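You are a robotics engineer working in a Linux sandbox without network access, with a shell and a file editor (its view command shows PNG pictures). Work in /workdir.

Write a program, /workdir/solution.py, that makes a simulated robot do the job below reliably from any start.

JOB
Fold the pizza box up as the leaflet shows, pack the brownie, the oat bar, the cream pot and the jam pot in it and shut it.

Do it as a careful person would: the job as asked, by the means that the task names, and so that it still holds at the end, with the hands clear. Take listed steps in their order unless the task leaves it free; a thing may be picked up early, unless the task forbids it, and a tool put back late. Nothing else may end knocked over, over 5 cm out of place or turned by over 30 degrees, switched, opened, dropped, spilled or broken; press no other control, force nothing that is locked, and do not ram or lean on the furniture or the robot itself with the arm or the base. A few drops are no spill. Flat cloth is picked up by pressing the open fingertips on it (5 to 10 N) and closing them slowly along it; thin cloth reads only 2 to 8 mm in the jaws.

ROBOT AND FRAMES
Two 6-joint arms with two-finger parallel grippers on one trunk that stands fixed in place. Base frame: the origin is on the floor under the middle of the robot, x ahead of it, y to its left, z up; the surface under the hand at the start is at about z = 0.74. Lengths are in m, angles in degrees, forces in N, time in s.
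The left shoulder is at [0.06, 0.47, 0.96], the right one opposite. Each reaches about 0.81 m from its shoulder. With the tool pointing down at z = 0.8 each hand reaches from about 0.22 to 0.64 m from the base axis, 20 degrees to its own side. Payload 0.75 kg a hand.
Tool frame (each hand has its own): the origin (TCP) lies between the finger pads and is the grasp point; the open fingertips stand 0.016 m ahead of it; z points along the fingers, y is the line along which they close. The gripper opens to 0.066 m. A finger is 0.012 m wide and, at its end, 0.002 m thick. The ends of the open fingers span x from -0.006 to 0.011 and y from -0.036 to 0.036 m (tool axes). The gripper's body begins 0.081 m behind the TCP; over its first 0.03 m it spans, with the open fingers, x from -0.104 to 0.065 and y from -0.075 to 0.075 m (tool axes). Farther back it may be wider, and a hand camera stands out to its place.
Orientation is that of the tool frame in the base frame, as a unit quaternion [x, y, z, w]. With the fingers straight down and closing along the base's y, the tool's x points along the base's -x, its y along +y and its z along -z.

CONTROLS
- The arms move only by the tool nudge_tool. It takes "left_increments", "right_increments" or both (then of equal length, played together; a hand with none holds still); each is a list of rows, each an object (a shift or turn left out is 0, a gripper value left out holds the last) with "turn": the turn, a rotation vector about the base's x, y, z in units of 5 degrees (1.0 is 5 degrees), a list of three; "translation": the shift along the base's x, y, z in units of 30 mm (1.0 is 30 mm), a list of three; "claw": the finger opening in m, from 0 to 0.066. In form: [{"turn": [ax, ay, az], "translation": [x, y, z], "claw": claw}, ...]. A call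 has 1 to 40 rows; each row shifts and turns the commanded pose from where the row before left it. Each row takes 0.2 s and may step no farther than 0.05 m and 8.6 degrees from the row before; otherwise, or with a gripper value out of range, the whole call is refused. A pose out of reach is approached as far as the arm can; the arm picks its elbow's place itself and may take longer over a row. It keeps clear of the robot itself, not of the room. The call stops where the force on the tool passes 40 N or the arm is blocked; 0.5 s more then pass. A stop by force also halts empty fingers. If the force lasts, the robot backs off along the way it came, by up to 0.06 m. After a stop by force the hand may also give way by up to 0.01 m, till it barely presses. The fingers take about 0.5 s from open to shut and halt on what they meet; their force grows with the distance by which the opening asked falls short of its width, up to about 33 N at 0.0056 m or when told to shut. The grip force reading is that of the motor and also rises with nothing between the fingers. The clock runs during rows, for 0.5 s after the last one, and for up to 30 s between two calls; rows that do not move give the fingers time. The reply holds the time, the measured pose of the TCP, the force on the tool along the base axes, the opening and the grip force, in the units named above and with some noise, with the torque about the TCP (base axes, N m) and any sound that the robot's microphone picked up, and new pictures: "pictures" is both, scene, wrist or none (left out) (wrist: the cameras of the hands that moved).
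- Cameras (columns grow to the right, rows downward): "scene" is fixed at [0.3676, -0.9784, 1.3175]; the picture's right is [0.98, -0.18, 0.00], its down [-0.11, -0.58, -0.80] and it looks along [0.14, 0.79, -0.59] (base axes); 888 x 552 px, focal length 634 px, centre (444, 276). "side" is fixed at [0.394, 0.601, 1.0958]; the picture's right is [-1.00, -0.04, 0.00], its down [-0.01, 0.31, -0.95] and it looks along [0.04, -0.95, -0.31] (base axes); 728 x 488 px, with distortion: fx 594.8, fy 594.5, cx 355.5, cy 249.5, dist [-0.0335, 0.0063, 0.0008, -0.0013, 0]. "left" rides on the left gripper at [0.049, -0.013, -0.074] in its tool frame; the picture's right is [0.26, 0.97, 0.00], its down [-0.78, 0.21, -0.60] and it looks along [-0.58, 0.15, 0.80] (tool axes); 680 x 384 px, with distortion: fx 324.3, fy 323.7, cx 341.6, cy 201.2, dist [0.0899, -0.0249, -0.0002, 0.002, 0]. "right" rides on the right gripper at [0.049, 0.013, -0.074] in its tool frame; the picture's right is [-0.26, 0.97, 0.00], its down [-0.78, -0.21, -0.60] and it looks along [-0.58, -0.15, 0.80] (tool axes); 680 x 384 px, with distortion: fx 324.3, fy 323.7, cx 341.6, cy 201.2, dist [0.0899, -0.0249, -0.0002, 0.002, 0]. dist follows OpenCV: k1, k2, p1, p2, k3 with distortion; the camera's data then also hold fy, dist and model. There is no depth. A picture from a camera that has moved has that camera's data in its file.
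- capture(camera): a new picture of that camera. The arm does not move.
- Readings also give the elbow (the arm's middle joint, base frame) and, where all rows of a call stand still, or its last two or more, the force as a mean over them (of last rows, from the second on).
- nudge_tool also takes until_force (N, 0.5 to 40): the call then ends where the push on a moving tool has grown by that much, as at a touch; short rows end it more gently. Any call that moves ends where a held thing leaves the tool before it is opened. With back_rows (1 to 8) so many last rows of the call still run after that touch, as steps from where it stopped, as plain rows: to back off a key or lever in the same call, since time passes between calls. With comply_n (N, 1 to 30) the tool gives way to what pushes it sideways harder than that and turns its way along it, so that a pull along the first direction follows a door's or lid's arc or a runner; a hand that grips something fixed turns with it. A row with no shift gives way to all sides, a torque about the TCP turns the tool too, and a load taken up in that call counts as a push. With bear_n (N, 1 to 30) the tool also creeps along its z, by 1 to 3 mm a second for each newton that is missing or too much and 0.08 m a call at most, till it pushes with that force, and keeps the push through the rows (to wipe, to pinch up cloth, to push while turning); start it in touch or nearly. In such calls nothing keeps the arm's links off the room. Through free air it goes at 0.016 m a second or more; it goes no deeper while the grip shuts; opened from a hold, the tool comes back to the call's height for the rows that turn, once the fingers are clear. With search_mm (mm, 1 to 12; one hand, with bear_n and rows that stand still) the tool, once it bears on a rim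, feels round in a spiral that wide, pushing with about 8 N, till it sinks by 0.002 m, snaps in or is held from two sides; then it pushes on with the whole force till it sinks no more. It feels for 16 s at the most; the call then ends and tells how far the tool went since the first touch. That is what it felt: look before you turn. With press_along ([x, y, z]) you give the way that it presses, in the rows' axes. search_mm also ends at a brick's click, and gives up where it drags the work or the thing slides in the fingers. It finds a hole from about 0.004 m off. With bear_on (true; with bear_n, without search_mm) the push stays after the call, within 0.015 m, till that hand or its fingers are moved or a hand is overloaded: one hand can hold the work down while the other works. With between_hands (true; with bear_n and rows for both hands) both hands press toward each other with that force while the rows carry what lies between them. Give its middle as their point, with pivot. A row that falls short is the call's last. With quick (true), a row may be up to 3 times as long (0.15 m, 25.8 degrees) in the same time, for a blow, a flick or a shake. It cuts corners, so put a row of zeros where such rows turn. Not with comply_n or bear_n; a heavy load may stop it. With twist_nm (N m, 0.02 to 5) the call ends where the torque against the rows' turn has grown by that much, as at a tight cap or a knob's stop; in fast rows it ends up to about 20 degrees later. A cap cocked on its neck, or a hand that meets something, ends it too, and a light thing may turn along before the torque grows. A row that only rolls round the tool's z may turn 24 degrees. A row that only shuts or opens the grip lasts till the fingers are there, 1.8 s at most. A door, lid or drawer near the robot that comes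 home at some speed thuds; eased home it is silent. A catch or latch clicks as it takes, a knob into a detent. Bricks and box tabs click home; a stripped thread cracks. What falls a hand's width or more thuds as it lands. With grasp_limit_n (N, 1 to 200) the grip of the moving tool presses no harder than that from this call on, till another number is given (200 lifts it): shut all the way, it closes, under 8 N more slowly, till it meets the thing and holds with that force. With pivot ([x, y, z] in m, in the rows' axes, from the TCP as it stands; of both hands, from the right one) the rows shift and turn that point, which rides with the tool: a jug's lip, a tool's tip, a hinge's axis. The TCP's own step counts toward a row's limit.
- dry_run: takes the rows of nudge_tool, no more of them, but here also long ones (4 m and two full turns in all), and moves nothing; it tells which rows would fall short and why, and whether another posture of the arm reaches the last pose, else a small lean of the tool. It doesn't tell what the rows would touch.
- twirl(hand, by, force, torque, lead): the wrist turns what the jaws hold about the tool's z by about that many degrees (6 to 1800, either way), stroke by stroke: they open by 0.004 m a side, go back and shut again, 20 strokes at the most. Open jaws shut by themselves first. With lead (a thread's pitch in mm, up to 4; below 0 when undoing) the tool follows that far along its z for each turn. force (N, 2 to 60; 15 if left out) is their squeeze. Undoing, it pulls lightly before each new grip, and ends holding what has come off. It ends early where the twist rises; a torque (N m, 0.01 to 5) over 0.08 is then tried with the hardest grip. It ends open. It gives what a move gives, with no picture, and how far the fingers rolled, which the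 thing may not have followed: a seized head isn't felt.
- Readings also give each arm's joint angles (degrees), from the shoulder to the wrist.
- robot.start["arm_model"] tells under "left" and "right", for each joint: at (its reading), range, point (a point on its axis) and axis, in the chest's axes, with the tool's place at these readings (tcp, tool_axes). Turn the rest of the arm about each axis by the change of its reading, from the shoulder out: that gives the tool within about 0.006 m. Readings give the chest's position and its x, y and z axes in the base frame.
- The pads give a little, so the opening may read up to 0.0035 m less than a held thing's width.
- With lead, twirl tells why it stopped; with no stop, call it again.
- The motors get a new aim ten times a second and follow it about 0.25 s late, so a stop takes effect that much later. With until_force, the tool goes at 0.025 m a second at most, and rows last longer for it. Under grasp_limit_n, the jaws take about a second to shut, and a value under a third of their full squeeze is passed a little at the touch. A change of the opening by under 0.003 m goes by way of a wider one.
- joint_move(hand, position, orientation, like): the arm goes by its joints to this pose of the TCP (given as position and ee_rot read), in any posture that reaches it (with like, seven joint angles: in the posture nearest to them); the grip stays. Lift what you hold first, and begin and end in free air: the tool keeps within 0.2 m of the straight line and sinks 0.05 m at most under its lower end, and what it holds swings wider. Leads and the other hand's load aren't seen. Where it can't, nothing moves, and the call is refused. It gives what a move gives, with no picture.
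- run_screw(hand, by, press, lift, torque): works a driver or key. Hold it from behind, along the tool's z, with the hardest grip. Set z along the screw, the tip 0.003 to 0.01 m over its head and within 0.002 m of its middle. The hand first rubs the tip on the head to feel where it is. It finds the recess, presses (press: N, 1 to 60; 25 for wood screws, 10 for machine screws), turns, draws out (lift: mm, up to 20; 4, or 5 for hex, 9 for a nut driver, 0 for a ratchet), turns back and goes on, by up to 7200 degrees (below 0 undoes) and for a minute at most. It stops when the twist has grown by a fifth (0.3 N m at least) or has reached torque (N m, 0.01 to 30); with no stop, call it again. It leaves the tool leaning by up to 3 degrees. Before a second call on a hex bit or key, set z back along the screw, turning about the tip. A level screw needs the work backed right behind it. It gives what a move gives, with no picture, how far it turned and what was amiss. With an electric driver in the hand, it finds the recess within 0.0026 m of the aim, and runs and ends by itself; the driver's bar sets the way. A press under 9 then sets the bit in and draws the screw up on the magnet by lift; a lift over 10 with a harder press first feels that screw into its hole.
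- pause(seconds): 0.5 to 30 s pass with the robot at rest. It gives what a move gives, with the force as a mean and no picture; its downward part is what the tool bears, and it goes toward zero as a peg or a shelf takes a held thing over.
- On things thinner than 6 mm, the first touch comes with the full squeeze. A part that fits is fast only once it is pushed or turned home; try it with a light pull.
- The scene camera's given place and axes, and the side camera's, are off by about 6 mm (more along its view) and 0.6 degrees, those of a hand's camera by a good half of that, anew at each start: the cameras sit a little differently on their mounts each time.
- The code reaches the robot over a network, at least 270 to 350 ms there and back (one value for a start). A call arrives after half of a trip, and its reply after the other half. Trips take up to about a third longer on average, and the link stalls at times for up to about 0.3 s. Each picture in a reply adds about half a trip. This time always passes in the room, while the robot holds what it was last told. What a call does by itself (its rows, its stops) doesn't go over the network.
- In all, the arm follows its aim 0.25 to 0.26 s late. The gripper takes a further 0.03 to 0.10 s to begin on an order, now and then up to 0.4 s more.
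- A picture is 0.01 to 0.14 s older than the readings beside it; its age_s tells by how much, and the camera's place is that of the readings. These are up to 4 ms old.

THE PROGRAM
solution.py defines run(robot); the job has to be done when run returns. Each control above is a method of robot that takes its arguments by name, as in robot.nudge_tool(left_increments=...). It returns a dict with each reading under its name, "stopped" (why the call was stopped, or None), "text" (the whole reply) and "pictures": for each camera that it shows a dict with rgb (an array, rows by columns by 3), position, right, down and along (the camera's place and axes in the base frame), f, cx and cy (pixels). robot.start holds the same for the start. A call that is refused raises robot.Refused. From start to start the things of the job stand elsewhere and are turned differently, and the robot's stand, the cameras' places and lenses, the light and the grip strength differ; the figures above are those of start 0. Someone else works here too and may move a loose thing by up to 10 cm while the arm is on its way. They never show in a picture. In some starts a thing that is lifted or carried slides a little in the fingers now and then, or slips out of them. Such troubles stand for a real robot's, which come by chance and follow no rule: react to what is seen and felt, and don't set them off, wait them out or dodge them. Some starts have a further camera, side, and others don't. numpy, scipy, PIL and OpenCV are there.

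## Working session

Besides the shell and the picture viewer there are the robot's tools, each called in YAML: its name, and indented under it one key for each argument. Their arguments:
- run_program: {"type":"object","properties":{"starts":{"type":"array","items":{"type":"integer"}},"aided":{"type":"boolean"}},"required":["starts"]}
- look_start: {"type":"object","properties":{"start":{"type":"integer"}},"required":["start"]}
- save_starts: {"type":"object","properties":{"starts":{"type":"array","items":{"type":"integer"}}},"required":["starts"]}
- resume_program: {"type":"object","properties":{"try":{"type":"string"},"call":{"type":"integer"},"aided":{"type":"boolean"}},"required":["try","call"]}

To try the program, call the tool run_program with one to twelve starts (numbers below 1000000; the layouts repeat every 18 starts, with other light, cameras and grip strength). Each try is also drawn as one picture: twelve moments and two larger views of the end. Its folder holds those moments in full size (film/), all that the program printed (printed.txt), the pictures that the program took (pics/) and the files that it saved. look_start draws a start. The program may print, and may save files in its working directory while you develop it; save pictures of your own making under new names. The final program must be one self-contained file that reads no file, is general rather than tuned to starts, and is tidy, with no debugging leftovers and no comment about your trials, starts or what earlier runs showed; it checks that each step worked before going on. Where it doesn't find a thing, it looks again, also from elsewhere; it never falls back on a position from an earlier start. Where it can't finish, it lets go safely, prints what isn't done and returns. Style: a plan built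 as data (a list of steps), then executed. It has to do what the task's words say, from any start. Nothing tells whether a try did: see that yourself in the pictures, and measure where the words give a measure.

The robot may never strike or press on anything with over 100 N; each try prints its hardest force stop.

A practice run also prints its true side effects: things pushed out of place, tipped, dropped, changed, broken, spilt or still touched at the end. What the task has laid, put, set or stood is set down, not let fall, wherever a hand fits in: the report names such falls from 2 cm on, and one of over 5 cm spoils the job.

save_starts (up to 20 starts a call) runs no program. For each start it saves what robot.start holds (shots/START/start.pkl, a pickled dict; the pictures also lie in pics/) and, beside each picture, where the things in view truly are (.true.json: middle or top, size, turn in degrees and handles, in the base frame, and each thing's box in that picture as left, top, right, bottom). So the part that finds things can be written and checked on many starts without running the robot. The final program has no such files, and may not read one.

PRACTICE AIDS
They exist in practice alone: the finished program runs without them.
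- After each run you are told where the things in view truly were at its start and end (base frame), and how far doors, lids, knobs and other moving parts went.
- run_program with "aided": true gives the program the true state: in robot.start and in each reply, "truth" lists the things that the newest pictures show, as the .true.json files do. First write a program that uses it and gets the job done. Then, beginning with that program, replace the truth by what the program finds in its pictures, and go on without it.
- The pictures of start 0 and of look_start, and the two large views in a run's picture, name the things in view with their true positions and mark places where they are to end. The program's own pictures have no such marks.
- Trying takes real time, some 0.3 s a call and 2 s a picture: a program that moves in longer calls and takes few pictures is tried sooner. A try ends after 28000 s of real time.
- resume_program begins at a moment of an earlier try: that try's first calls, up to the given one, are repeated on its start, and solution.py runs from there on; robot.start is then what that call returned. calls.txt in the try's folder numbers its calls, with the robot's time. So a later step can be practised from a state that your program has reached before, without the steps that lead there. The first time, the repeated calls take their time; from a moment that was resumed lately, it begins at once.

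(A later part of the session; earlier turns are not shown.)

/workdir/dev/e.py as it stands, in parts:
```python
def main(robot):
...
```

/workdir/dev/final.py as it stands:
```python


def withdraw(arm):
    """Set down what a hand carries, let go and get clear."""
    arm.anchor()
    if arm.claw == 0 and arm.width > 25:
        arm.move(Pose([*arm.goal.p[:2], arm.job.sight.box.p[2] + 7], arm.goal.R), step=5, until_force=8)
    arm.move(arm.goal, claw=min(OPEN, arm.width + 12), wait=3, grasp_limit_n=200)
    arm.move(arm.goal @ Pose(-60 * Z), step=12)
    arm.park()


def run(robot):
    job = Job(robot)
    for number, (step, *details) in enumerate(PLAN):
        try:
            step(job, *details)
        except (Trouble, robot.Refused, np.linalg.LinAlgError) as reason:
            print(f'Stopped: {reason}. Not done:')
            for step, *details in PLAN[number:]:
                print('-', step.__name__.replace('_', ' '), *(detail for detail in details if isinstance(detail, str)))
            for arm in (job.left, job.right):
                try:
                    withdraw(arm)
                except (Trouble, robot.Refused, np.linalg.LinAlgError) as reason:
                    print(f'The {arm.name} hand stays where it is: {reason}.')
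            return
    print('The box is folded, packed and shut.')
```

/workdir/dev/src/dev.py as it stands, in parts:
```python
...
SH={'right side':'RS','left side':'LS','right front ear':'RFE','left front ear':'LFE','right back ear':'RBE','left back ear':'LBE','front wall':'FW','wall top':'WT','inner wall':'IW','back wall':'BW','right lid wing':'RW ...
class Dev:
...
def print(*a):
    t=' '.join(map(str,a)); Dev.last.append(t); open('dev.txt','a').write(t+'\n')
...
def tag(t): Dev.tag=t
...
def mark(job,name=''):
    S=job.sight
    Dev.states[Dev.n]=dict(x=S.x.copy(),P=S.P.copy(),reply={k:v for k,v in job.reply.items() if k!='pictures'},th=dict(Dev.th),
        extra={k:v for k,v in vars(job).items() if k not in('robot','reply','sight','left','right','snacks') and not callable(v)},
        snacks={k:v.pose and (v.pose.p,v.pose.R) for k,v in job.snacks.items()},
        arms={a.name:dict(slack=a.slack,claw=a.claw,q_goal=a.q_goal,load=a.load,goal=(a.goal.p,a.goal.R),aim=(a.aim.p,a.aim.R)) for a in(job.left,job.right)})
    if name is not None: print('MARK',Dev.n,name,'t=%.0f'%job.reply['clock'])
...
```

```bash
cd /workdir/dev; cat src/m5_fold.py
```

```text
FRONT = 'front wall', 'wall top', 'inner wall'
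SIDES = 'right side', 'left side'
# For each flap: its length from the crease, where along the crease the hand takes it, and how far the hand may lean.
FLAPS = {'right side': (43.3, 0, 42), 'left side': (43.3, 0, 42), 'wall top': (47.7, 0, 42), 'front wall': (44.6, 0, 42),
         'right lid wing': (35.8, 236, 39), 'left lid wing': (35.8, -236, 39), 'lid flap': (33.4, 0, 39)}


def wrench(force, lever, torque=0):
    return np.r_[force, np.cross(lever, force) + torque]


def in_steps(openings):
    """These openings, ending at the last one, with no change of under 3 mm."""
    steps = [openings[-1]]
    for opening in openings[-2::-1]:
        steps.append(opening if opening - steps[-1] > 3.2 else steps[-1])
    return steps[::-1]


class Section:
    """A cut across a crease, for the right hand to work in: u runs outward from the crease, v up from the table.
    The inner fingertip is the pin that holds the card down; the hand's lean is toward it."""

    def __init__(self, job, name):
        self.job, self.arm, self.name = job, job.right, name
        self.length, self.along, self.most = FLAPS[name]
        self.side = self.arm.easier(self.trial)

    def trial(self, side):
        self.side = side
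        return [self.pose((-10, 4), lean, 50) for lean in (0, self.most)]

    @property
    def frame(self):
        panel = PANELS[self.name]
        R = np.array([panel.out, np.cross(Z, panel.out), Z]).T
        return self.job.sight.box @ Pose(panel.crease * [1, 1, 0] + self.along * R[:, 1], R)

    def pose(self, pin, lean, opening):
        R = turn(-Y, lean)
        return self.frame @ Pose(vec(pin[0], 0, pin[1]) + R[:, 0] * opening / 2, R @ down(90 * self.side))

    def astride(self, angle, radius):
        """The pose with the fingers either side of the flap, reaching to that radius."""
        R = turn(-Y, angle - 90)
        return self.frame @ Pose(2.5 * Z + R[:, 2] * radius, R @ down(90 * self.side))

    def push(self, pose, at, press, inward=0, moment=0):
        frame = self.frame
        return wrench(frame.R @ vec(-inward, 0, -press), frame([at[0], 0, at[1]]) - pose.p, -moment * frame.R[:, 1])

    def tips(self):
        """Where the inner and the outer fingertip are."""
        now = self.frame.inv() @ self.arm.pose
        half = now.R[:, 1] * np.sign(now.R[0, 1]) * self.arm.width / 2
        return (now.p - half)[::2], (now.p + half)[::2]

    def lean(self):
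        inner, outer = self.tips()
        return np.degrees(np.arctan2(*(outer - inner)[::-1]))

    def outer_face(self, angle, radius):
        c, s = np.cos(np.radians(angle)), np.sin(np.radians(angle))
        return np.multiply.outer(radius, [c, s]) + CARD / 2 * vec(s, 1 - c)

    def opening(self, angle, inside, lean):
        """The opening at which the outer finger touches the flap."""
        c, s = np.cos(np.radians(lean)), np.sin(np.radians(lean))
        points = self.outer_face(angle, np.linspace(0, self.length, 60)) - [-inside, CARD]
        depth = points @ [-s, c]
        return (points @ [c, s] - 0.087 * depth)[depth >= min(0, depth.max())].max()

    def descend(self, pose, wide=0):
        out = wide * self.frame.R[:, 0]
        self.arm.move(pose + (62 + 1.6 * wide) * Z + out, pose + 30 * Z + out, pose + 13 * Z, step=15)
        self.arm.settle(pose + 6 * Z, tries=2)
        self.arm.move(pose + 0.5 * Z, step=4, free=False)

    def bear(self, pin, lean, opening, press, inward=0, at=None, **options):
        pose = self.pose(pin, lean, opening)
        return self.arm.move(pose, push=self.push(pose, at or pin, press, inward), free=False, **options)


def prise(cut, inside):
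    """Get the outer fingertip below the edge of a flap that lies flat: lift the edge a little by friction, let go,
    and use the gap that the crease leaves. Returns the pin's place and the lean with both fingertips down."""
    arm, pin = cut.arm, (-inside, CARD)
    cut.descend(cut.pose((-inside, 5), -4.3, OPEN))
    cut.bear((-inside, 5), -4.3, OPEN, 16, at=(OPEN - inside, 0), wait=2)
    table = cut.tips()[1][1]
    cut.bear(pin, -0.7, OPEN, 22, wait=1)
    card = cut.tips()[0][1]
    pin, opening = (-inside, card), inside + cut.length - 2.5
    level = -np.degrees((card - table) / opening)
    cut.bear(pin, level, OPEN, 24, wait=2)
    cut.bear(pin, level, opening, 24, claw=opening - 14, wait=5, grasp_limit_n=8)
    opening = arm.width
    wide = min(OPEN, opening + 4)
    cut.bear(pin, level + 3.2 * cut.length / opening, opening, 24)
    cut.bear(pin, level + 3.2 * cut.length / opening, wide, 24, claw=wide, wait=2)
    cut.bear(pin, level, wide, 24, wait=1)
    return pin, level, opening


def bite(cut, inside, start, end):
    """Fold a flap from one angle to another with one hand: the pin holds the card, the outer finger takes
    the flap's edge, and the hand leans and shuts so as to follow it."""
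    job, arm = cut.job, cut.arm
    most = min(cut.most, np.degrees(np.arcsin(min(1, 23 / inside))))
    while most > 15 and arm.solve(cut.pose((-inside - 8, 0), most, 20))[1] > 1:
        most -= 2
    press, inward = (24, 5) if start < 45 else (21, 3)
    if start == 0 and cut.name != 'front wall':
        pin, level, opening = prise(cut, inside)
    else:
        pin, level, opening = (-inside, 3.4), -2 if start < 12 else -0.5, cut.opening(start, inside, 0) - 1
        cut.descend(cut.pose(pin, level, OPEN), 9 if start < 30 and cut.name == 'front wall' else 0)
        cut.bear(pin, level, OPEN, press, wait=2)
    if start < 25:
        cut.bear(pin, level, opening, press, inward, claw=opening - 13, wait=3, grasp_limit_n=11)
        if start < 12 and cut.name != 'front wall':
            inside = arm.width + 2 - cut.length
    angles = np.linspace(start, end, int((end - start) / 5) + 2)[1:]
    rising = np.minimum(most, level + 0.96 * cut.length / (cut.length + min(inside, 18)) * (angles - start))
    flat = [np.degrees(np.arctan2(*(cut.outer_face(angle, cut.length - 11) - pin)[::-1])) for angle in angles]
    leans = np.where(angles > 135, np.minimum(rising, flat), rising)
    openings = np.array([cut.opening(angle, inside, lean) - 1 for angle, lean in zip(angles, leans)])
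    short = np.maximum(np.interp(rising, [8, 25], [7, 0.5 if start >= 12 else 4]), np.interp(angles, [90, 115, 150, 165], [0, 2.5, 2.5, 0]))
    claws = np.array(in_steps([arm.claw, *(openings - short)])[1:])
    for part, grip in ((rising <= 10, 10), ((rising > 10) & (rising <= 24), 7), ((rising > 24) & (rising < most), 7), (rising >= most, 7)):
        if part.any():
            path, lean = [cut.pose(pin, *stage) for stage in zip(leans[part], openings[part])], leans[part][-1]
            reply = arm.move(*path, claw=claws[part], push=cut.push(path[-1], pin, press, inward, 100 + 3 * lean), free=False, grasp_limit_n=grip, wait=2 * part[-1])
            if reply['stopped']:
                lean = cut.lean()
                break
    else:
        job.call('pause', seconds=8 if end > 90 else 2)
    if lean < most and end > 135:
        lean = most
        arm.move(cut.pose(pin, lean, arm.width), push=cut.push(arm.goal, pin, press), free=False, spin=4)
    release(cut, pin, lean, min(OPEN, max(arm.width + 12, cut.opening(0.62 * (end - 13.5), inside, lean) + 8)))


def release(cut, pin, lean, wide):
    """Let a flap spring back: open the hand with the pin kept in its place, then lift it off."""
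    arm = cut.arm
    for _ in range(4):
        openings = np.linspace(arm.width, wide, max(2, int((wide - arm.width) / 5)) + 1)[1:]
        path = [arm.goal] * 3 + [cut.pose(pin, lean, opening) for opening in openings]
        if not arm.move(*path, claw=[arm.claw_sent] * 3 + [*openings], push=cut.push(arm.goal, pin, 13), free=False, grasp_limit_n=5)['stopped']:
            break
    clear = arm.goal + 45 * turn(-cut.frame.R[:, 1], lean / 2) @ Z
    arm.move(arm.goal, arm.goal + 3 * Z, clear, cut.pose((-25, 85), 0, OPEN), claw=[wide] * 3 + [OPEN], grasp_limit_n=200)


def see_bent(job, name, start, end, others):
    """See where a crease has come to rest after being bent from start to end; others are the ranges of creases that moved with it."""
    rest = max(start, 0.62 * (end - 13.5) + 3)
    job.sight.doubt(folds={name: (rest, 1)})
    job.look({name: (start - 6, rest + 17), **others}, 10)
    if start > 0 and job.sight.angles[name] < start - 2:
        job.look({name: (-2, start + 6)}, 2)


def fold(job, name, least, most):
    """Fold a flap, over to most at the farthest, till it stays at least so far up by itself."""
    sight = job.sight
    for attempt in range(10):
        if sight.angles[name] >= least - 2 * max(0, attempt - 4):
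            return
        if name == 'front wall' and sight.angles[name] < 12:
            fold(job, 'wall top', 50, 113)
        keep_station(job)
        cut = Section(job, name)
        job.hover(lambda: cut.pose((-25, 85), 0, OPEN))
        start = sight.angles[name] * (sight.angles[name] > 9)
        u, v = cut.outer_face(start, cut.length)
        inside = 4.5 if name == 'front wall' and start < 12 else min(22 if start < 12 else 46, 60.5 - u + 0.087 * v)
        rolled = start + 42 * (1 + min(inside, 18) / cut.length) + 4
        end = min(most, rolled if rolled < 80 else 130 if inside < 30 else 180)
        bite(cut, inside, start, end)
        if name == 'wall top':
            sight.doubt(folds={'inner wall': (2, 2)})
        if name == 'front wall':
            see_bent(job, name, start, end, {'wall top': (0, 72), **dict.fromkeys(SIDES, (70, 90))})
        else:
            # A side that is folded far over presses its ears on the card below, which bends them outward.
            ears = [ear for ear in NAMES if 'ear' in ear and PANELS[ear].parent == name and end > 100]
            see_bent(job, name, start, end, dict.fromkeys(ears, (-44, 2)))
            sight.doubt(folds=dict.fromkeys(ears, (np.interp(sight.angles[name], [82, 86, 93], [-1, -10, -38]), 4)))
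    raise Trouble(f'the {name} does not stay up')


def swing_ear(job, name, start, end):
    """Turn an ear about its upright crease: the pin stands where the ear is to go, and the outer finger brings it there."""
    sight, arm = job.sight, job.right
    inward, back = -X * (1 if 'right' in name else -1), Y * (1 if 'front' in name else -1)
    hinge = -86.5 * inward - 88 * back
    top = hinge - 40 * np.cos(np.radians(sight.angles[PANELS[name].parent])) * inward

    def way(angle):
        return np.sin(np.radians(angle)) * inward - np.cos(np.radians(angle)) * back

    tilt, radius, beyond = (30, 42, 7) if end > 135 else (0, 36, 10)
    pin = hinge + radius * way(end + beyond) + (4 + tilt / 15) * Z
    angles, grips = np.linspace(start, end, 15), []
    for angle in angles:
        face = way(angle - 90)
        touch = top + (hinge - top) * min(1, max(0, (angle - 70) / 67)) + (radius - 6 + 6 * max(0, angle) / end) * way(angle) + 1.5 * face + pin * Z
        touch = touch + face * (12 - tilt / 5) * abs(np.cross(unit(touch - pin), face)[2]) * min(1, (end - angle) / 30)
        span = np.linalg.norm(touch - pin)
        grips.append((unit(touch - pin), np.clip(span - 3.5 * min(1, span / 20), 3, OPEN)))
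    ways, claws = [grip[0] for grip in grips], np.array(in_steps([grip[1] for grip in grips]))
    first = unit(ways[0] + 0.25 * (claws[0] > 50 and not tilt) * way(start - 90))

    def pose(line, opening, side):
        R = turn(np.cross(line, Z), 4) @ turn(line, tilt * np.cross(back, inward)[2])
        return sight.box @ Pose(pin + R @ line * opening / 2, R @ down(np.degrees(np.arctan2(line[1], line[0])) + 90 * side))

    def press(at):
        return wrench(-12 * Z, sight.box(pin) - at.p)

    side = arm.easier(lambda s: [pose(ways[i], claws[i], s) for i in (0, 7, 14)])
    job.hover(lambda: pose(first, OPEN, side) + 75 * Z)
    landing = pose(first, OPEN, side)
    arm.move(landing + 60 * Z, landing + 13 * Z, step=15)
    arm.settle(landing + 6 * Z, tries=2)
    arm.move(landing + 0.5 * Z, step=4, free=False)
    arm.move(landing, wait=2, push=press(landing), free=False)
    path = [pose(line, opening, side) for line, opening in zip(ways, claws)]
    arm.move(*path, claw=claws, push=press(path[-1]), free=False, wait=1, spin=5)
    job.call('pause', seconds=6 if end > 100 else 1)
    last = max(1, np.sum(angles < 0.62 * end - 12) - 1)
    arm.move(*path[last:-1][::-1], claw=claws[last:-1][::-1], push=press(path[last]), free=False, wait=1)
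    arm.move(arm.goal + 3 * Z, push=np.zeros(6), free=False)
    arm.move(arm.goal + 65 * Z, arm.goal + 75 * Z, claw=[arm.claw, OPEN], step=15)


def fold_ear(job, name, least, most):
    """Turn an ear in, over to most at the farthest, till it stays at least so far in by itself."""
    wall = PANELS[name].parent
    for _ in range(5):
        start = job.sight.angles[name]
        if start >= least:
            return
        keep_station(job)
        end = 78 if start < 12 else 130 if start < 62 else most
        swing_ear(job, name, min(start - 6, -22) if start < 12 else start - 6, end)
        see_bent(job, name, start, end, {wall: np.clip(job.sight.angles[wall] + vec(-10, 9), 70, 91)})
    raise Trouble(f'the {name} does not stay in')


def set_station(job, x, y, yaw, within=28):
    """Choose where the box is to lie for the next creases to be in good reach; x counts from the table's edge."""
    job.station = vec(max(job.edge + x, 400), y, yaw, within)
    keep_station(job)


def make_room(job):
    """If the right side lies too near the robot or the table's edge for the hand, fold up the left side and draw the box away by that."""
    if job.sight.box([136, 0, 0])[0] < max(job.edge - 10, 240):
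        fold(job, 'left side', 70, 156)
        set_station(job, 165, -275, 175)


def keep_station(job):
    """Slide the box by a side to its station, if it has strayed."""
    sight, arm = job.sight, job.right
    side = 'right side' if sight.angles['right side'] > 60 else 'left side'
    if job.station is None:
        return
    target = Pose([*job.station[:2], sight.box.p[2]], turn(Z, job.station[2]))
    for _ in range(4):
        if np.linalg.norm(target.p[:2] - sight.box.p[:2]) < job.station[3] and abs(wrap(sight['box'][3] - job.station[2])) < job.station[3] / 3.5:
            return
        cut = Section(job, side)
        job.hover(lambda: cut.astride(90, 95))
        hold = cut.astride(sight.angles[side], 25)
        arm.move(hold + 40 * Z, hold, claw=30, step=10)
        arm.settle(hold)
        arm.move(arm.goal, claw=0, wait=3, free=False)
        arm.move(target @ sight.box.inv() @ hold, step=8, spin=3, free=False, wait=2)
        arm.move(arm.goal, claw=30, wait=3, free=False)
        sight.x[sight.index['box'][[0, 1, 3]]] = job.station[:3]
        arm.move(arm.goal + 40 * Z, cut.astride(90, 95), claw=[30, OPEN])
        job.look({side: sight.angles[side] + vec(-8, 8)}, 12)
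    raise Trouble('the box does not slide along')


def straighten(job, name):
    """Set a side wall upright again after its ears have pushed it out."""
    sight, arm = job.sight, job.right
    if sight.angles[name] >= 85:
        return
    cut = Section(job, name)
    job.hover(lambda: cut.astride(90, 95))
    hold = cut.astride(sight.angles[name], 25)
    arm.move(hold + 40 * Z, hold, claw=30, step=10)
    arm.move(arm.goal, claw=0, wait=3, free=False)
    arm.move(cut.astride(96, 24), spin=3, free=False, wait=3)
    arm.move(cut.astride(89, 25), cut.astride(89, 25), claw=[0, 30], spin=3, wait=3, free=False)
    arm.move(arm.goal + 40 * Z, cut.astride(90, 95), claw=[30, OPEN])
    job.look({name: (74, 96)})


def on_hook(wall, top, inner, radius):
    """A point on the inner wall's outer face, in the front wall's section."""
    return vec(0, CARD / 2) + 43.1 * polar(wall) + 7 * polar(wall + top) + radius * polar(wall + top + inner) + CARD / 2 * polar(wall + top + inner - 90)


def roll_over(cut):
    """Bring the inner wall over the ears with the inner finger, till the outer one can come down behind the front wall."""
    job, arm, opening = cut.job, cut.arm, 58
    start = wall, top, inner = [job.sight.angles[name] for name in FRONT]

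    def behind(angles, clear=0):
        way = sum(angles)
        lean = np.interp(way, [150, 178, 189], [30, 0, -12])
        return cut.pose(on_hook(*angles, 40.7) - 9 * polar(max(way, 150)) + 2 * polar(lean) + clear * polar(60), lean, opening)

    job.hover(lambda: behind(start, 30), claw=opening)
    arm.move(behind(start, 30), behind(start, 8), step=12, claw=opening)
    arm.settle(behind(start, 4))
    for angles in [(wall + 1, top + 12, 9), (62, top + 16, 10), (70, 80, 11), (80, 80, 13), (88, 82, 15), (91, 82, 16)]:
        if sum(angles) > sum(start):
            arm.move(behind(angles), step=4, wait=1)
    arm.move(cut.pose((-37, 41), -12, 51), cut.pose((-38, 40), -12, 44), claw=[51, 44], step=3, wait=1)


def roll_down(cut):
    """With the outer finger behind the front wall, lead the inner wall down past the ears in a light pinch."""
    press = 5
    for height, lean, opening in [(34, -9, 39), (26, -5, 34), (17, 0, 28), (5, 7, 26)]:
        for _ in range(5):
            cut.bear((2 - opening, height), lean, opening, press, claw=0, grasp_limit_n=6, step=3, wait=1)
            high = cut.tips()[0][1] - height
            press = np.clip(press + 0.7 * high, 0, 26)
            if high < 3:
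                break


def pinch_home(cut):
    """Pinch the two walls together, rocking the hand till the inner one has scraped over the floor."""
    arm = cut.arm
    for lean, press, outward in [(7, -2, 0), (7, -2, 0), (18, -2, 0), (6, -2, 0), (18, -2, 0), (6, -2, 0), (-14, 10, 0), (-14, 22, 12), (-14, 22, 18), (7, -2, 0)]:
        pin = 2 - arm.width, max(6, -np.sin(np.radians(lean)) * arm.width)
        cut.bear(pin, lean, arm.width - 1, press, -outward, (2, 0) if lean < 0 else pin, claw=0, grasp_limit_n=200, spin=3, wait=4)
        if arm.width < 13 or arm.width > 31 and lean < 10:
            break


def seat_tabs(cut):
    """Ease the pinch, so that the tabs can sink into their slots; stroke the two walls downward till both have clicked."""
    job, arm = cut.job, cut.arm
    for stroke in range(4):
        middle = np.mean(cut.tips(), 0)[0]
        cut.bear((middle - 4.5, 6), 0, 9, 14, grasp_limit_n=6, step=3, wait=6)
        arm.move(cut.pose((middle - 9, 7), 0, 18), claw=18, push=np.zeros(6), free=False, wait=4)
        if job.clicks >= 2 or stroke == 3:
            return
        arm.move(cut.pose((middle - 9, 27), 0, 18), step=6)
        arm.move(arm.goal, claw=0, free=False, wait=5, grasp_limit_n=12 + 6 * stroke)
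        cut.bear((middle - 4.5, 14), 0, 9, 16 + 5 * stroke, step=3, wait=2)


def let_walls_go(cut):
    arm = cut.arm
    arm.move(arm.goal, claw=min(OPEN, arm.width + 11), wait=3, free=False, grasp_limit_n=200)
    arm.move(arm.goal + 75 * Z, cut.pose((-25, 105), 0, OPEN), claw=[arm.claw, OPEN], step=12)


def see_hook(job, top, inner):
    """See how the unlocked front walls stand, thought to be about so far bent."""
    job.sight.doubt(folds={'front wall': (50, 1), 'wall top': (top, 1), 'inner wall': (inner, 1), 'right front ear': (84, 2), 'left front ear': (84, 2)})
    job.look({'front wall': (5, 75), 'wall top': (5, 75), 'inner wall': (-2, 70)}, 12)


def unroll(cut):
    """Open out walls that have sprung back into a hook, by pinching them from within and without."""
    job, arm = cut.job, cut.arm
    job.hover(lambda: cut.pose((-22, 105), 0, OPEN))
    arm.move(cut.pose((-22, 80), 0, OPEN), cut.pose((-22, 20), 0, OPEN), step=12)
    arm.move(cut.pose((-12, 20), 8, 25), claw=25, free=False, wait=3)
    arm.move(cut.pose((-1.5, 28), 0, 3), claw=0, free=False, step=5, wait=3)
    job.call('pause', seconds=10)
    arm.move(cut.pose((-12, 28), 0, 50), claw=50, free=False, step=4, wait=2)
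    let_walls_go(cut)
    see_hook(job, 20, 28)


def lock_front(job):
    """Roll the front wall over the ears and lock its tabs in the floor. Left unlocked, it would lean out over the table."""
    sight = job.sight
    for _ in range(5):
        for side in SIDES:
            straighten(job, side)
        cut, job.clicks = Section(job, 'front wall'), 0
        roll_over(cut)
        roll_down(cut)
        pinch_home(cut)
        if 6 < cut.arm.width < 16:
            seat_tabs(cut)
        let_walls_go(cut)
        sight.doubt(folds={'front wall': (89.5, 0.5), 'wall top': (81, 1), 'inner wall': (99, 1), 'right front ear': (88, 2), 'left front ear': (88, 2)})
        job.look(dict.fromkeys(SIDES, (80, 94)), 12)
        leaning = folded({**sight.angles, 'front wall': 55})['front wall'](np.mgrid[-70:71:7, -133:-120:3, 0:1].reshape(3, -1).T)
        if card_share(job, job.picture('right'), leaning) < 0.4:
            return
        see_hook(job, 55, 25)
        keep_station(job)
        fold(job, 'front wall', 40, 93)
        if sight.angles['wall top'] + sight.angles['inner wall'] > 70:
            unroll(Section(job, 'front wall'))
        keep_station(job)
    raise Trouble('the tabs do not stay in their slots')
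```

```bash
cd /workdir/dev; cat src/m6_lid.py; cat cal.py x.py | head -50
```

```text
# The left hand's opening while it straddles the crease between the lid and its flap.
SPAN = 28


def lid_pose(rise, wall=90):
    """The lid's pose in the box frame, with its plane so far up from lying open: first the back wall turns, up to wall, then the lid on it."""
    return folded({**dict.fromkeys(NAMES, 0), 'back wall': min(rise, wall), 'lid': max(0, rise - wall)})['lid']


def poke(job, y, z, opening=0):
    """The pose with the left hand's lower fingertip here, coming down from in front of the box; more steeply when open."""
    tilt = 35 if opening else 45
    return job.sight.box @ Pose([10, *(vec(y, z) + opening / 2 * polar(tilt))], turn(X, tilt) @ down(0))


def face_front(job):
    """Bring the left hand in front of the box, and see where the box lies from there."""
    job.left.travel(poke(job, -130, 110), claw=OPEN)
    job.sight.doubt(2, 0.5)
    job.sight.update(job.picture('left'))


def hold_front(job):
    """Press on the front wall with the left hand, to keep the box down and in its place."""
    arm = job.left
    job.right.park()
    calibrate(job, arm)
    face_front(job)
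    arm.move(poke(job, -101, 74), poke(job, -82.4, 53), claw=0, step=10)
    arm.settle(poke(job, -82.4, 51))
    arm.move(poke(job, -82.4, 44.6), push=wrench(-13 * Z, 0 * Z), wait=2, free=False)
    job.sight.doubt(folds={'wall top': (90, 3), 'inner wall': (89, 3)})


def let_go(job):
    arm = job.left
    arm.move(arm.goal + 4 * Z, push=np.zeros(6), free=False, wait=1)
    arm.move(arm.goal + 20 * Z, poke(job, -150, 130), step=15)
    arm.park()


def lift_lid(job):
    """Lift the lid by its left wing, far enough for it to stay clear of the table."""
    sight, arm = job.sight, job.right

    def grip(rise):
        return sight.box @ Pose(lid_pose(rise)(vec(-80, 255, 20)), turn(X, min(0.4 * rise, 25)) @ down(-90))

    for _ in range(3):
        start = max(0, sight.angles['back wall'])
        job.hover(lambda: grip(start) + 80 * Z)
        arm.move(grip(start) + 35 * Z, grip(start), claw=30, step=12)
        arm.settle(grip(start))
        arm.move(arm.goal, claw=0, wait=5, free=False, grasp_limit_n=10)
        arm.move(*map(grip, np.arange(start + 3, 73, 3)), free=False, wait=10)
        arm.move(*map(grip, range(69, 29, -3)), free=False, wait=2)
        arm.move(arm.goal, claw=30, wait=3, free=False, grasp_limit_n=200)
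        arm.move(arm.goal + 60 * Z, arm.goal + 100 * Z, claw=[30, OPEN])
        sight.doubt(folds={'lid': (0, 4), 'left lid wing': (92, 4)})
        job.look({'back wall': (0, 50)}, 3)
        if sight.angles['back wall'] + sight.angles['lid'] > 12:
            return
    raise Trouble('the lid does not come up')


def behind_lid(job, rise, out=0):
    """The pose with the right fingertips on the lid's outside, near its far edge."""
    tilt = np.interp(rise, [90, 160], [45, 25])
    corner = 4.8 * abs(np.sin(np.radians(180 - rise - tilt)))
    return job.sight.box @ Pose(lid_pose(rise)(vec(0, np.interp(rise, [120, 160], [285, 255]) + out, -corner)), turn(X, -tilt) @ down(-90))


def push_lid(job, start, end, **options):
    return job.right.move(*(behind_lid(job, rise) for rise in np.linspace(start, end, int(abs(end - start) / 3) + 2)[1:]), **options)


def swing_lid(job, end, **options):
    """Get behind the lid with the right hand and push it over."""
    start = np.clip(job.sight.angles['back wall'] + job.sight.angles['lid'] - 16, 8, 90)
    job.right.travel(behind_lid(job, start, 65), claw=44, height=1020)
    job.right.move(behind_lid(job, start), step=15)
    return push_lid(job, start, end, **options)


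def swing_bent_lid(job):
    """Push over a lid whose crease has set: near the crease at first, or it would give there and leave the back wall leaning."""
    def touch(wall, lid, y=158, clear=0):
        return job.sight.box @ Pose(lid_pose(wall + lid, wall)(vec(0, y, -3.4 - clear)), turn(X, -45) @ down(-90))

    start = job.sight.angles['back wall'] - 10, job.sight.angles['lid']
    job.right.travel(touch(*start, clear=35), claw=44, height=1020)
    return job.right.move(*(touch(*angles) for angles in np.linspace(start, (90, 66), 16)), touch(90, 68, 190, 2), behind_lid(job, 160), step=8)


def raise_lid(job):
    """Fold the back wall up against the ears, and let the lid come back to where it stands open by itself."""
    swing_lid(job, 125, wait=10)
    push_lid(job, 125, 50)
    job.right.move(behind_lid(job, 50, 70))
    job.sight.doubt(folds={'back wall': (40, 1), 'lid': (12, 4), 'right back ear': (88, 3), 'left back ear': (88, 3)})
    job.overlook()
    job.look({'back wall': (20, 70)}, 3)


def tuck_flap(job):
    """Bring the lid down with the right hand and take it over with the left, one fingertip on the lid and one on its flap.
    Then, with the right hand standing behind the box as a stop, lead the flap down behind the front wall."""
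    sight, right, left = job.sight, job.right, job.left

    def stop(back, z):
        return sight.box @ Pose([0, 105.4 + back, z], turn(X, -3) @ down(-90))

    face_front(job)
    left.move(poke(job, -126, 70), poke(job, -106, 33), poke(job, -97.5, 27), claw=0, step=12)
    left.settle(poke(job, -95.4, 27))
    if (swing_bent_lid(job) if sight.angles['lid'] > 30 else swing_lid(job, 160))['stopped']:
        raise Trouble('the lid is jammed')
    right.settle(behind_lid(job, 160))
    left.move(poke(job, -119, 44), poke(job, -129, 79), poke(job, -115, 105, SPAN), poke(job, -90, 98, SPAN), claw=[0, 0, SPAN, SPAN], step=12)
    left.settle(poke(job, -87, 95, SPAN))
    left.move(poke(job, -85, 84, SPAN), step=4)
    left.settle(poke(job, -85, 84, SPAN), tries=2)
    right.move(right.goal + 25 * Z, stop(30, 95), stop(20, 25), stop(16, 6), step=20)
    right.settle(stop(0, 4))
    right.move(stop(0, 0), push=wrench(-18 * Z, 0 * Z), free=False, wait=2)
    for y, z in [(-80, 77), (-78, 68), (-78, 58), (-79, 49.5), (-86, 49.5)]:
        left.move(poke(job, y, z, SPAN), step=5)
        left.settle(poke(job, y, z, SPAN))
    right.move(right.goal + 3 * Z, push=np.zeros(6), free=False)
    right.move(stop(15, 20), stop(70, 50), stop(90, 130))


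def flap_is_in(job):
    """Whether the lid is down and the front wall's top shows as a bright strip before the flap."""
    sight, picture = job.sight, job.picture('left')
    if card_share(job, picture, lid_pose(173)(np.mgrid[-70:71:7, 150:300:7, 0:1].reshape(3, -1).T)) < 0.7:
        return False
    pixels = picture.project((sight.eye(picture).inv() @ sight.box)(np.moveaxis(np.mgrid[-60:61:3, -98:-80, 46:47], 0, -1)[:, :, 0]))
    level = (picture.blue * (1 - 0.5 * picture.wood))[picture.at(pixels[picture.shows(pixels).all(1)])].sum(0) + 1
    return (level[:-3] / level[3:]).max() > 1.35


def leave_lid(job):
    job.left.move(poke(job, -100, 62, SPAN), poke(job, -135, 100, SPAN), poke(job, -150, 130), claw=[SPAN, SPAN, OPEN], step=15)
    job.left.park()


def press_lid(job):
    """Press the lid home with the right hand, while the left one goes."""
    right = job.right
    right.travel(behind_lid(job, 160) + 20 * Z, claw=44)
    right.move(behind_lid(job, 168), step=15)
    push_lid(job, 168, 178)
    right.settle(behind_lid(job, 178))
    if job.left.claw < OPEN:
        leave_lid(job)
    push_lid(job, 178, 181)
    right.settle(behind_lid(job, 181))
    right.move(right.goal + 10 * Z, right.goal + 60 * Z, step=10)


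def see_lid(job):
    """How far over the lid lies with the hands off it: 180 is shut. While a snack shows, it has sprung open."""
    sight = job.sight
    job.overlook()
    picture = job.picture('right')
    if any(spot(sight, picture, snack, snack.pose, 30)[0] > LIKELY for snack in job.snacks.values() if snack.pose):
        sight.doubt(folds={'back wall': (50, 1), 'lid': (49, 4), 'lid flap': (66, 8)})
        job.look({'back wall': (30, 80)}, 12)
    else:
        sight.doubt(folds={'back wall': (87.5, 1.5), 'lid': (92, 1), 'lid flap': (87, 3)})
        job.look({'lid': (40, 94)}, 8)
    return sight.angles['back wall'] + sight.angles['lid']


def shut_lid(job):
    """Tuck the flap in and press the lid home, till it stays shut with both hands away."""
    rise, presses = 0, 0
    for _ in range(5):
        if rise < 168:
            tuck_flap(job)
        tucked = rise >= 168 or flap_is_in(job)
        if tucked:
            press_lid(job)
            presses += 1
        else:
            leave_lid(job)
        rise = see_lid(job)
        if tucked and rise > (178 if presses == 1 else 174):
            job.right.park()
            return
    raise Trouble('the lid does not stay shut')
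```

```bash
cd /workdir/dev; cat > e_log.py <<'E'

def _wrapstep(f):
    def g(job,*args):
        tag(' '.join([f.__name__[:5]]+[SH.get(a,a) for a in args[:1] if isinstance(a,str)])); Dev.cut=None; f(job,*args); mark(job,Dev.tag)
    g.__name__=f.__name__; return g
PLAN=[(_wrapstep(f),*a) for f,*a in PLAN]
E
cat > mklog.sh <<'E'
(cat src/m*.py; sed 's/^def run(robot)/def main(robot)/' final.py; cat src/dev.py e_log.py) > ../solution.py; python3 -m py_compile ../solution.py
E
sh mklog.sh; cd ..; python3 - <<'E'
import solution, ast, builtins
src=open('solution.py').read(); t=ast.parse(src)
import symtable
def walk(s):
    for sym in s.get_symbols():
        if sym.is_global() and sym.is_referenced() and not hasattr(solution,sym.get_name()) and not hasattr(builtins,sym.get_name()): print('undefined',s.get_name(),sym.get_name())
    for c in s.get_children(): walk(c)
walk(symtable.symtable(src,'s','exec'))
print('ok')
E
cp -r dev/src dev/old/src_102
```

```text
undefined top x
undefined top name
undefined top panel
undefined top ancestor
undefined top f
undefined top a
ok
```

run_program:
  starts: [96,97,98,99,100,101,102,103,104,105,106,107]
  aided: false

```text
start 96: the program ran to its end; ended at 98 s after 45 calls; force stops 0; side effects: snack box is still touched; snack box right side is still touched; picture: runs/102_start96/film.png
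truly, at the start (base frame, m): pizza box middle [0.422, -0.286, 0.741], turned 169.0 degrees; brownie middle [0.453, 0.117, 0.757], turned 1.0 degrees; pizza box inside top [0.421, -0.288, 0.743], turned 169.0 degrees; oat bar middle [0.546, 0.11, 0.755], turned 84.0 degrees; cream pot middle [0.448, 0.007, 0.755], turned -3.0 degrees; jam pot middle [0.537, 0.003, 0.755], turned -3.0 degrees; pizza box right front ear middle [0.339, -0.152, 0.741], turned to -0.0 degrees (shut 90.0, open 0.0); pizza box front wall middle [0.444, -0.175, 0.741], turned to -0.0 degrees (shut 90.0, open 0.0); pizza box wall top middle [0.449, -0.151, 0.741], turned to 0.0 degrees (shut 90.0, open 0.0); pizza box inner wall middle [0.454, -0.127, 0.741], turned to 0.0 degrees (shut 90.0, open 0.0); pizza box right side middle [0.316, -0.265, 0.741], turned to 0.0 degrees (shut 90.0, open 0.0); pizza box left front ear middle [0.55, -0.194, 0.741], turned to -0.0 degrees (shut 90.0, open 0.0); snack tray middle [0.495, 0.06, 0.742], turned -3.0 degrees; pizza box left side middle [0.528, -0.308, 0.741], turned to 0.0 degrees (shut 90.0, open 0.0); pizza box right back ear middle [0.294, -0.375, 0.741], turned to 0.0 degrees (shut 90.0, open 0.0); pizza box back wall middle [0.399, -0.397, 0.741], turned to -0.0 degrees (shut 90.0, open 0.0)
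truly, at the end (base frame, m): pizza box middle [0.421, -0.287, 0.741], turned 169.0 degrees; brownie middle [0.453, 0.117, 0.757], turned 1.0 degrees; pizza box inside top [0.421, -0.288, 0.743], turned 169.0 degrees; oat bar middle [0.546, 0.11, 0.755], turned 84.0 degrees; cream pot middle [0.448, 0.007, 0.755], turned -3.0 degrees; jam pot middle [0.537, 0.003, 0.755], turned -3.0 degrees; pizza box right side middle [0.351, -0.273, 0.757], turned to 135.1 degrees (shut 90.0, open 0.0); pizza box right front ear middle [0.373, -0.16, 0.758], turned to -2.9 degrees (shut 90.0, open 0.0); pizza box right back ear middle [0.328, -0.383, 0.757], turned to -2.9 degrees (shut 90.0, open 0.0); pizza box front wall middle [0.443, -0.176, 0.742], turned to 0.1 degrees (shut 90.0, open 0.0); pizza box back wall middle [0.399, -0.398, 0.742], turned to 0.1 degrees (shut 90.0, open 0.0); pizza box wall top middle [0.448, -0.151, 0.742], turned to -0.0 degrees (shut 90.0, open 0.0); pizza box left side middle [0.527, -0.308, 0.742], turned to 0.1 degrees (shut 90.0, open 0.0); pizza box inner wall middle [0.453, -0.127, 0.742], turned to -0.0 degrees (shut 90.0, open 0.0); pizza box left front ear middle [0.549, -0.195, 0.742], turned to -0.0 degrees (shut 90.0, open 0.0); pizza box left back ear middle [0.505, -0.418, 0.742], turned to 0.0 degrees (shut 90.0, open 0.0)
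truly, parts that move: pizza box right front ear turns from 90 (shut) to 0 (open) degrees: -0 at the start, -8 to -0 on the way, -2.9 at the end; pizza box front wall turns from 90 (shut) to 0 (open) degrees: -0 at the start, -0 to 0.1 on the way, 0.1 at the end; pizza box wall top turns from 90 (shut) to 0 (open) degrees: 0 at the start, 0 to 0 on the way, -0 at the end; pizza box inner wall turns from 90 (shut) to 0 (open) degrees: 0 at the start, 0 to 0 on the way, -0 at the end; pizza box right side turns from 90 (shut) to 0 (open) degrees: 0 at the start, 0 to 138.2 on the way, 135.1 at the end; pizza box left front ear turns from 90 (shut) to 0 (open) degrees: -0 at the start, -0 to -0 on the way, -0 at the end; pizza box left side turns from 90 (shut) to 0 (open) degrees: 0 at the start, 0 to 0.1 on the way, 0.1 at the end; pizza box right back ear turns from 90 (shut) to 0 (open) degrees: 0 at the start, -7.9 to 0.1 on the way, -2.9 at the end
CRASH 44 fold RS .py", line 991, in release
    if not arm.move(*path, claw=[arm.claw_sent] * 3 + [*openings], push=cut.push(arm.goal, pin, 13), free=False, grasp_limit_n=5)['stopped']:
           ~~~~~~~~^^^^^^^^^^^^^^^^^^^^^^^^^^^^^^^^^^^^^^^^^^^^^
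END

start 97: the program ran to its end; ended at 84 s after 42 calls; force stops 0; side effects: snack box right side is still touched; picture: runs/102_start97/film.png
truly, at the start (base frame, m): pizza box middle [0.506, -0.221, 0.741], turned 178.0 degrees; brownie middle [0.403, 0.198, 0.757], turned 91.0 degrees; pizza box inside top [0.506, -0.223, 0.743], turned 178.0 degrees; oat bar middle [0.411, 0.291, 0.755], turned 174.0 degrees; cream pot middle [0.513, 0.192, 0.755], turned 87.0 degrees; jam pot middle [0.517, 0.282, 0.755], turned 87.0 degrees; pizza box right front ear middle [0.403, -0.102, 0.741], turned to -0.0 degrees (shut 90.0, open 0.0); pizza box right side middle [0.398, -0.217, 0.741], turned to 0.0 degrees (shut 90.0, open 0.0); pizza box front wall middle [0.511, -0.108, 0.741], turned to -0.0 degrees (shut 90.0, open 0.0); pizza box wall top middle [0.512, -0.083, 0.741], turned to -0.0 degrees (shut 90.0, open 0.0); pizza box inner wall middle [0.513, -0.059, 0.741], turned to 0.0 degrees (shut 90.0, open 0.0); snack tray middle [0.46, 0.24, 0.742], turned 87.0 degrees; pizza box right back ear middle [0.394, -0.329, 0.741], turned to 0.0 degrees (shut 90.0, open 0.0); pizza box left front ear middle [0.619, -0.111, 0.741], turned to -0.0 degrees (shut 90.0, open 0.0); pizza box back wall middle [0.502, -0.335, 0.741], turned to -0.0 degrees (shut 90.0, open 0.0); pizza box left side middle [0.614, -0.226, 0.741], turned to 0.0 degrees (shut 90.0, open 0.0)
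truly, at the end (base frame, m): pizza box middle [0.508, -0.221, 0.741], turned 177.0 degrees; brownie middle [0.403, 0.198, 0.757], turned 91.0 degrees; pizza box inside top [0.508, -0.223, 0.743], turned 177.0 degrees; oat bar middle [0.411, 0.291, 0.755], turned 174.0 degrees; cream pot middle [0.513, 0.192, 0.755], turned 87.0 degrees; jam pot middle [0.517, 0.282, 0.755], turned 87.0 degrees; pizza box right side middle [0.435, -0.218, 0.758], turned to 130.5 degrees (shut 90.0, open 0.0); pizza box right front ear middle [0.44, -0.103, 0.758], turned to -0.9 degrees (shut 90.0, open 0.0); pizza box right back ear middle [0.43, -0.33, 0.758], turned to -0.9 degrees (shut 90.0, open 0.0); pizza box front wall middle [0.513, -0.108, 0.742], turned to 0.1 degrees (shut 90.0, open 0.0); pizza box back wall middle [0.503, -0.334, 0.742], turned to 0.1 degrees (shut 90.0, open 0.0); pizza box wall top middle [0.514, -0.083, 0.742], turned to -0.0 degrees (shut 90.0, open 0.0); pizza box left side middle [0.616, -0.226, 0.742], turned to 0.0 degrees (shut 90.0, open 0.0); pizza box inner wall middle [0.515, -0.059, 0.742], turned to -0.0 degrees (shut 90.0, open 0.0); pizza box left front ear middle [0.621, -0.111, 0.742], turned to 0.2 degrees (shut 90.0, open 0.0); pizza box left back ear middle [0.611, -0.338, 0.742], turned to 0.1 degrees (shut 90.0, open 0.0)
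truly, parts that move: pizza box right front ear turns from 90 (shut) to 0 (open) degrees: -0 at the start, -0.9 to -0 on the way, -0.9 at the end; pizza box right side turns from 90 (shut) to 0 (open) degrees: 0 at the start, 0 to 131 on the way, 130.5 at the end; pizza box front wall turns from 90 (shut) to 0 (open) degrees: -0 at the start, -0 to 0.2 on the way, 0.1 at the end; pizza box wall top turns from 90 (shut) to 0 (open) degrees: -0 at the start, -0 to -0 on the way, -0 at the end; pizza box inner wall turns from 90 (shut) to 0 (open) degrees: 0 at the start, 0 to 0 on the way, -0 at the end; pizza box right back ear turns from 90 (shut) to 0 (open) degrees: 0 at the start, -0.9 to 0.1 on the way, -0.9 at the end; pizza box left front ear turns from 90 (shut) to 0 (open) degrees: -0 at the start, -0 to 0.2 on the way, 0.2 at the end; pizza box back wall turns from 90 (shut) to 0 (open) degrees: -0 at the start, -0 to 0.2 on the way, 0.1 at the end
CRASH 41 fold RS solution.py", line 1022, in fold
    bite(cut, inside, start, end)
    ~~~~^^^^^^^^^^^^^^^^^^^^^^^^^
  File "solution.py", line 973, in bite
    reply = arm.move(*path, claw=claws[part], push=cut.push(path[-1], pin, press, inward, 10
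END

start 98: the program ran to its end; ended at 65 s after 32 calls; force stops 1, the hardest at 46 N; side effects: snack box is still touched; picture: runs/102_start98/film.png
truly, at the start (base frame, m): pizza box middle [0.384, -0.217, 0.741], turned -175.0 degrees; brownie middle [0.508, 0.075, 0.757], turned -169.0 degrees; pizza box inside top [0.384, -0.219, 0.743], turned -175.0 degrees; oat bar middle [0.415, 0.067, 0.755], turned -86.0 degrees; cream pot middle [0.495, 0.184, 0.755], turned -173.0 degrees; jam pot middle [0.405, 0.173, 0.755], turned -173.0 degrees; snack tray middle [0.457, 0.124, 0.742], turned -173.0 degrees; pizza box inner wall middle [0.37, -0.055, 0.741], turned to 0.0 degrees (shut 90.0, open 0.0); pizza box wall top middle [0.372, -0.08, 0.741], turned to 0.0 degrees (shut 90.0, open 0.0); pizza box right side middle [0.276, -0.226, 0.741], turned to 0.0 degrees (shut 90.0, open 0.0); pizza box right front ear middle [0.267, -0.111, 0.741], turned to -0.0 degrees (shut 90.0, open 0.0); pizza box front wall middle [0.374, -0.104, 0.741], turned to -0.0 degrees (shut 90.0, open 0.0); pizza box left front ear middle [0.482, -0.093, 0.741], turned to -0.0 degrees (shut 90.0, open 0.0); pizza box right back ear middle [0.285, -0.338, 0.741], turned to 0.0 degrees (shut 90.0, open 0.0); blue tea towel middle [0.3, 0.444, 0.767], its own corners [[0.359, 0.524, 0.75], [0.309, 0.477, 0.745], [0.218, 0.362, 0.746], [0.335, 0.455, 0.773]], 19% lying open; pizza box back wall middle [0.393, -0.33, 0.741], turned to -0.0 degrees (shut 90.0, open 0.0)
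truly, at the end (base frame, m): pizza box middle [0.383, -0.217, 0.741], turned -175.0 degrees; brownie middle [0.508, 0.075, 0.757], turned -169.0 degrees; pizza box inside top [0.383, -0.219, 0.743], turned -175.0 degrees; oat bar middle [0.415, 0.067, 0.755], turned -86.0 degrees; cream pot middle [0.495, 0.184, 0.755], turned -173.0 degrees; jam pot middle [0.405, 0.173, 0.755], turned -173.0 degrees; pizza box right side middle [0.279, -0.226, 0.753], turned to 31.8 degrees (shut 90.0, open 0.0); pizza box right front ear middle [0.269, -0.111, 0.753], turned to 0.0 degrees (shut 90.0, open 0.0); pizza box right back ear middle [0.288, -0.338, 0.753], turned to 0.1 degrees (shut 90.0, open 0.0); pizza box front wall middle [0.374, -0.104, 0.742], turned to 0.0 degrees (shut 90.0, open 0.0); pizza box back wall middle [0.393, -0.33, 0.742], turned to 0.1 degrees (shut 90.0, open 0.0); pizza box wall top middle [0.372, -0.08, 0.742], turned to -0.0 degrees (shut 90.0, open 0.0); pizza box inner wall middle [0.37, -0.055, 0.742], turned to -0.0 degrees (shut 90.0, open 0.0); pizza box left side middle [0.491, -0.208, 0.742], turned to 0.0 degrees (shut 90.0, open 0.0); pizza box left front ear middle [0.481, -0.093, 0.742], turned to -0.0 degrees (shut 90.0, open 0.0); pizza box left back ear middle [0.5, -0.321, 0.742], turned to 0.1 degrees (shut 90.0, open 0.0)
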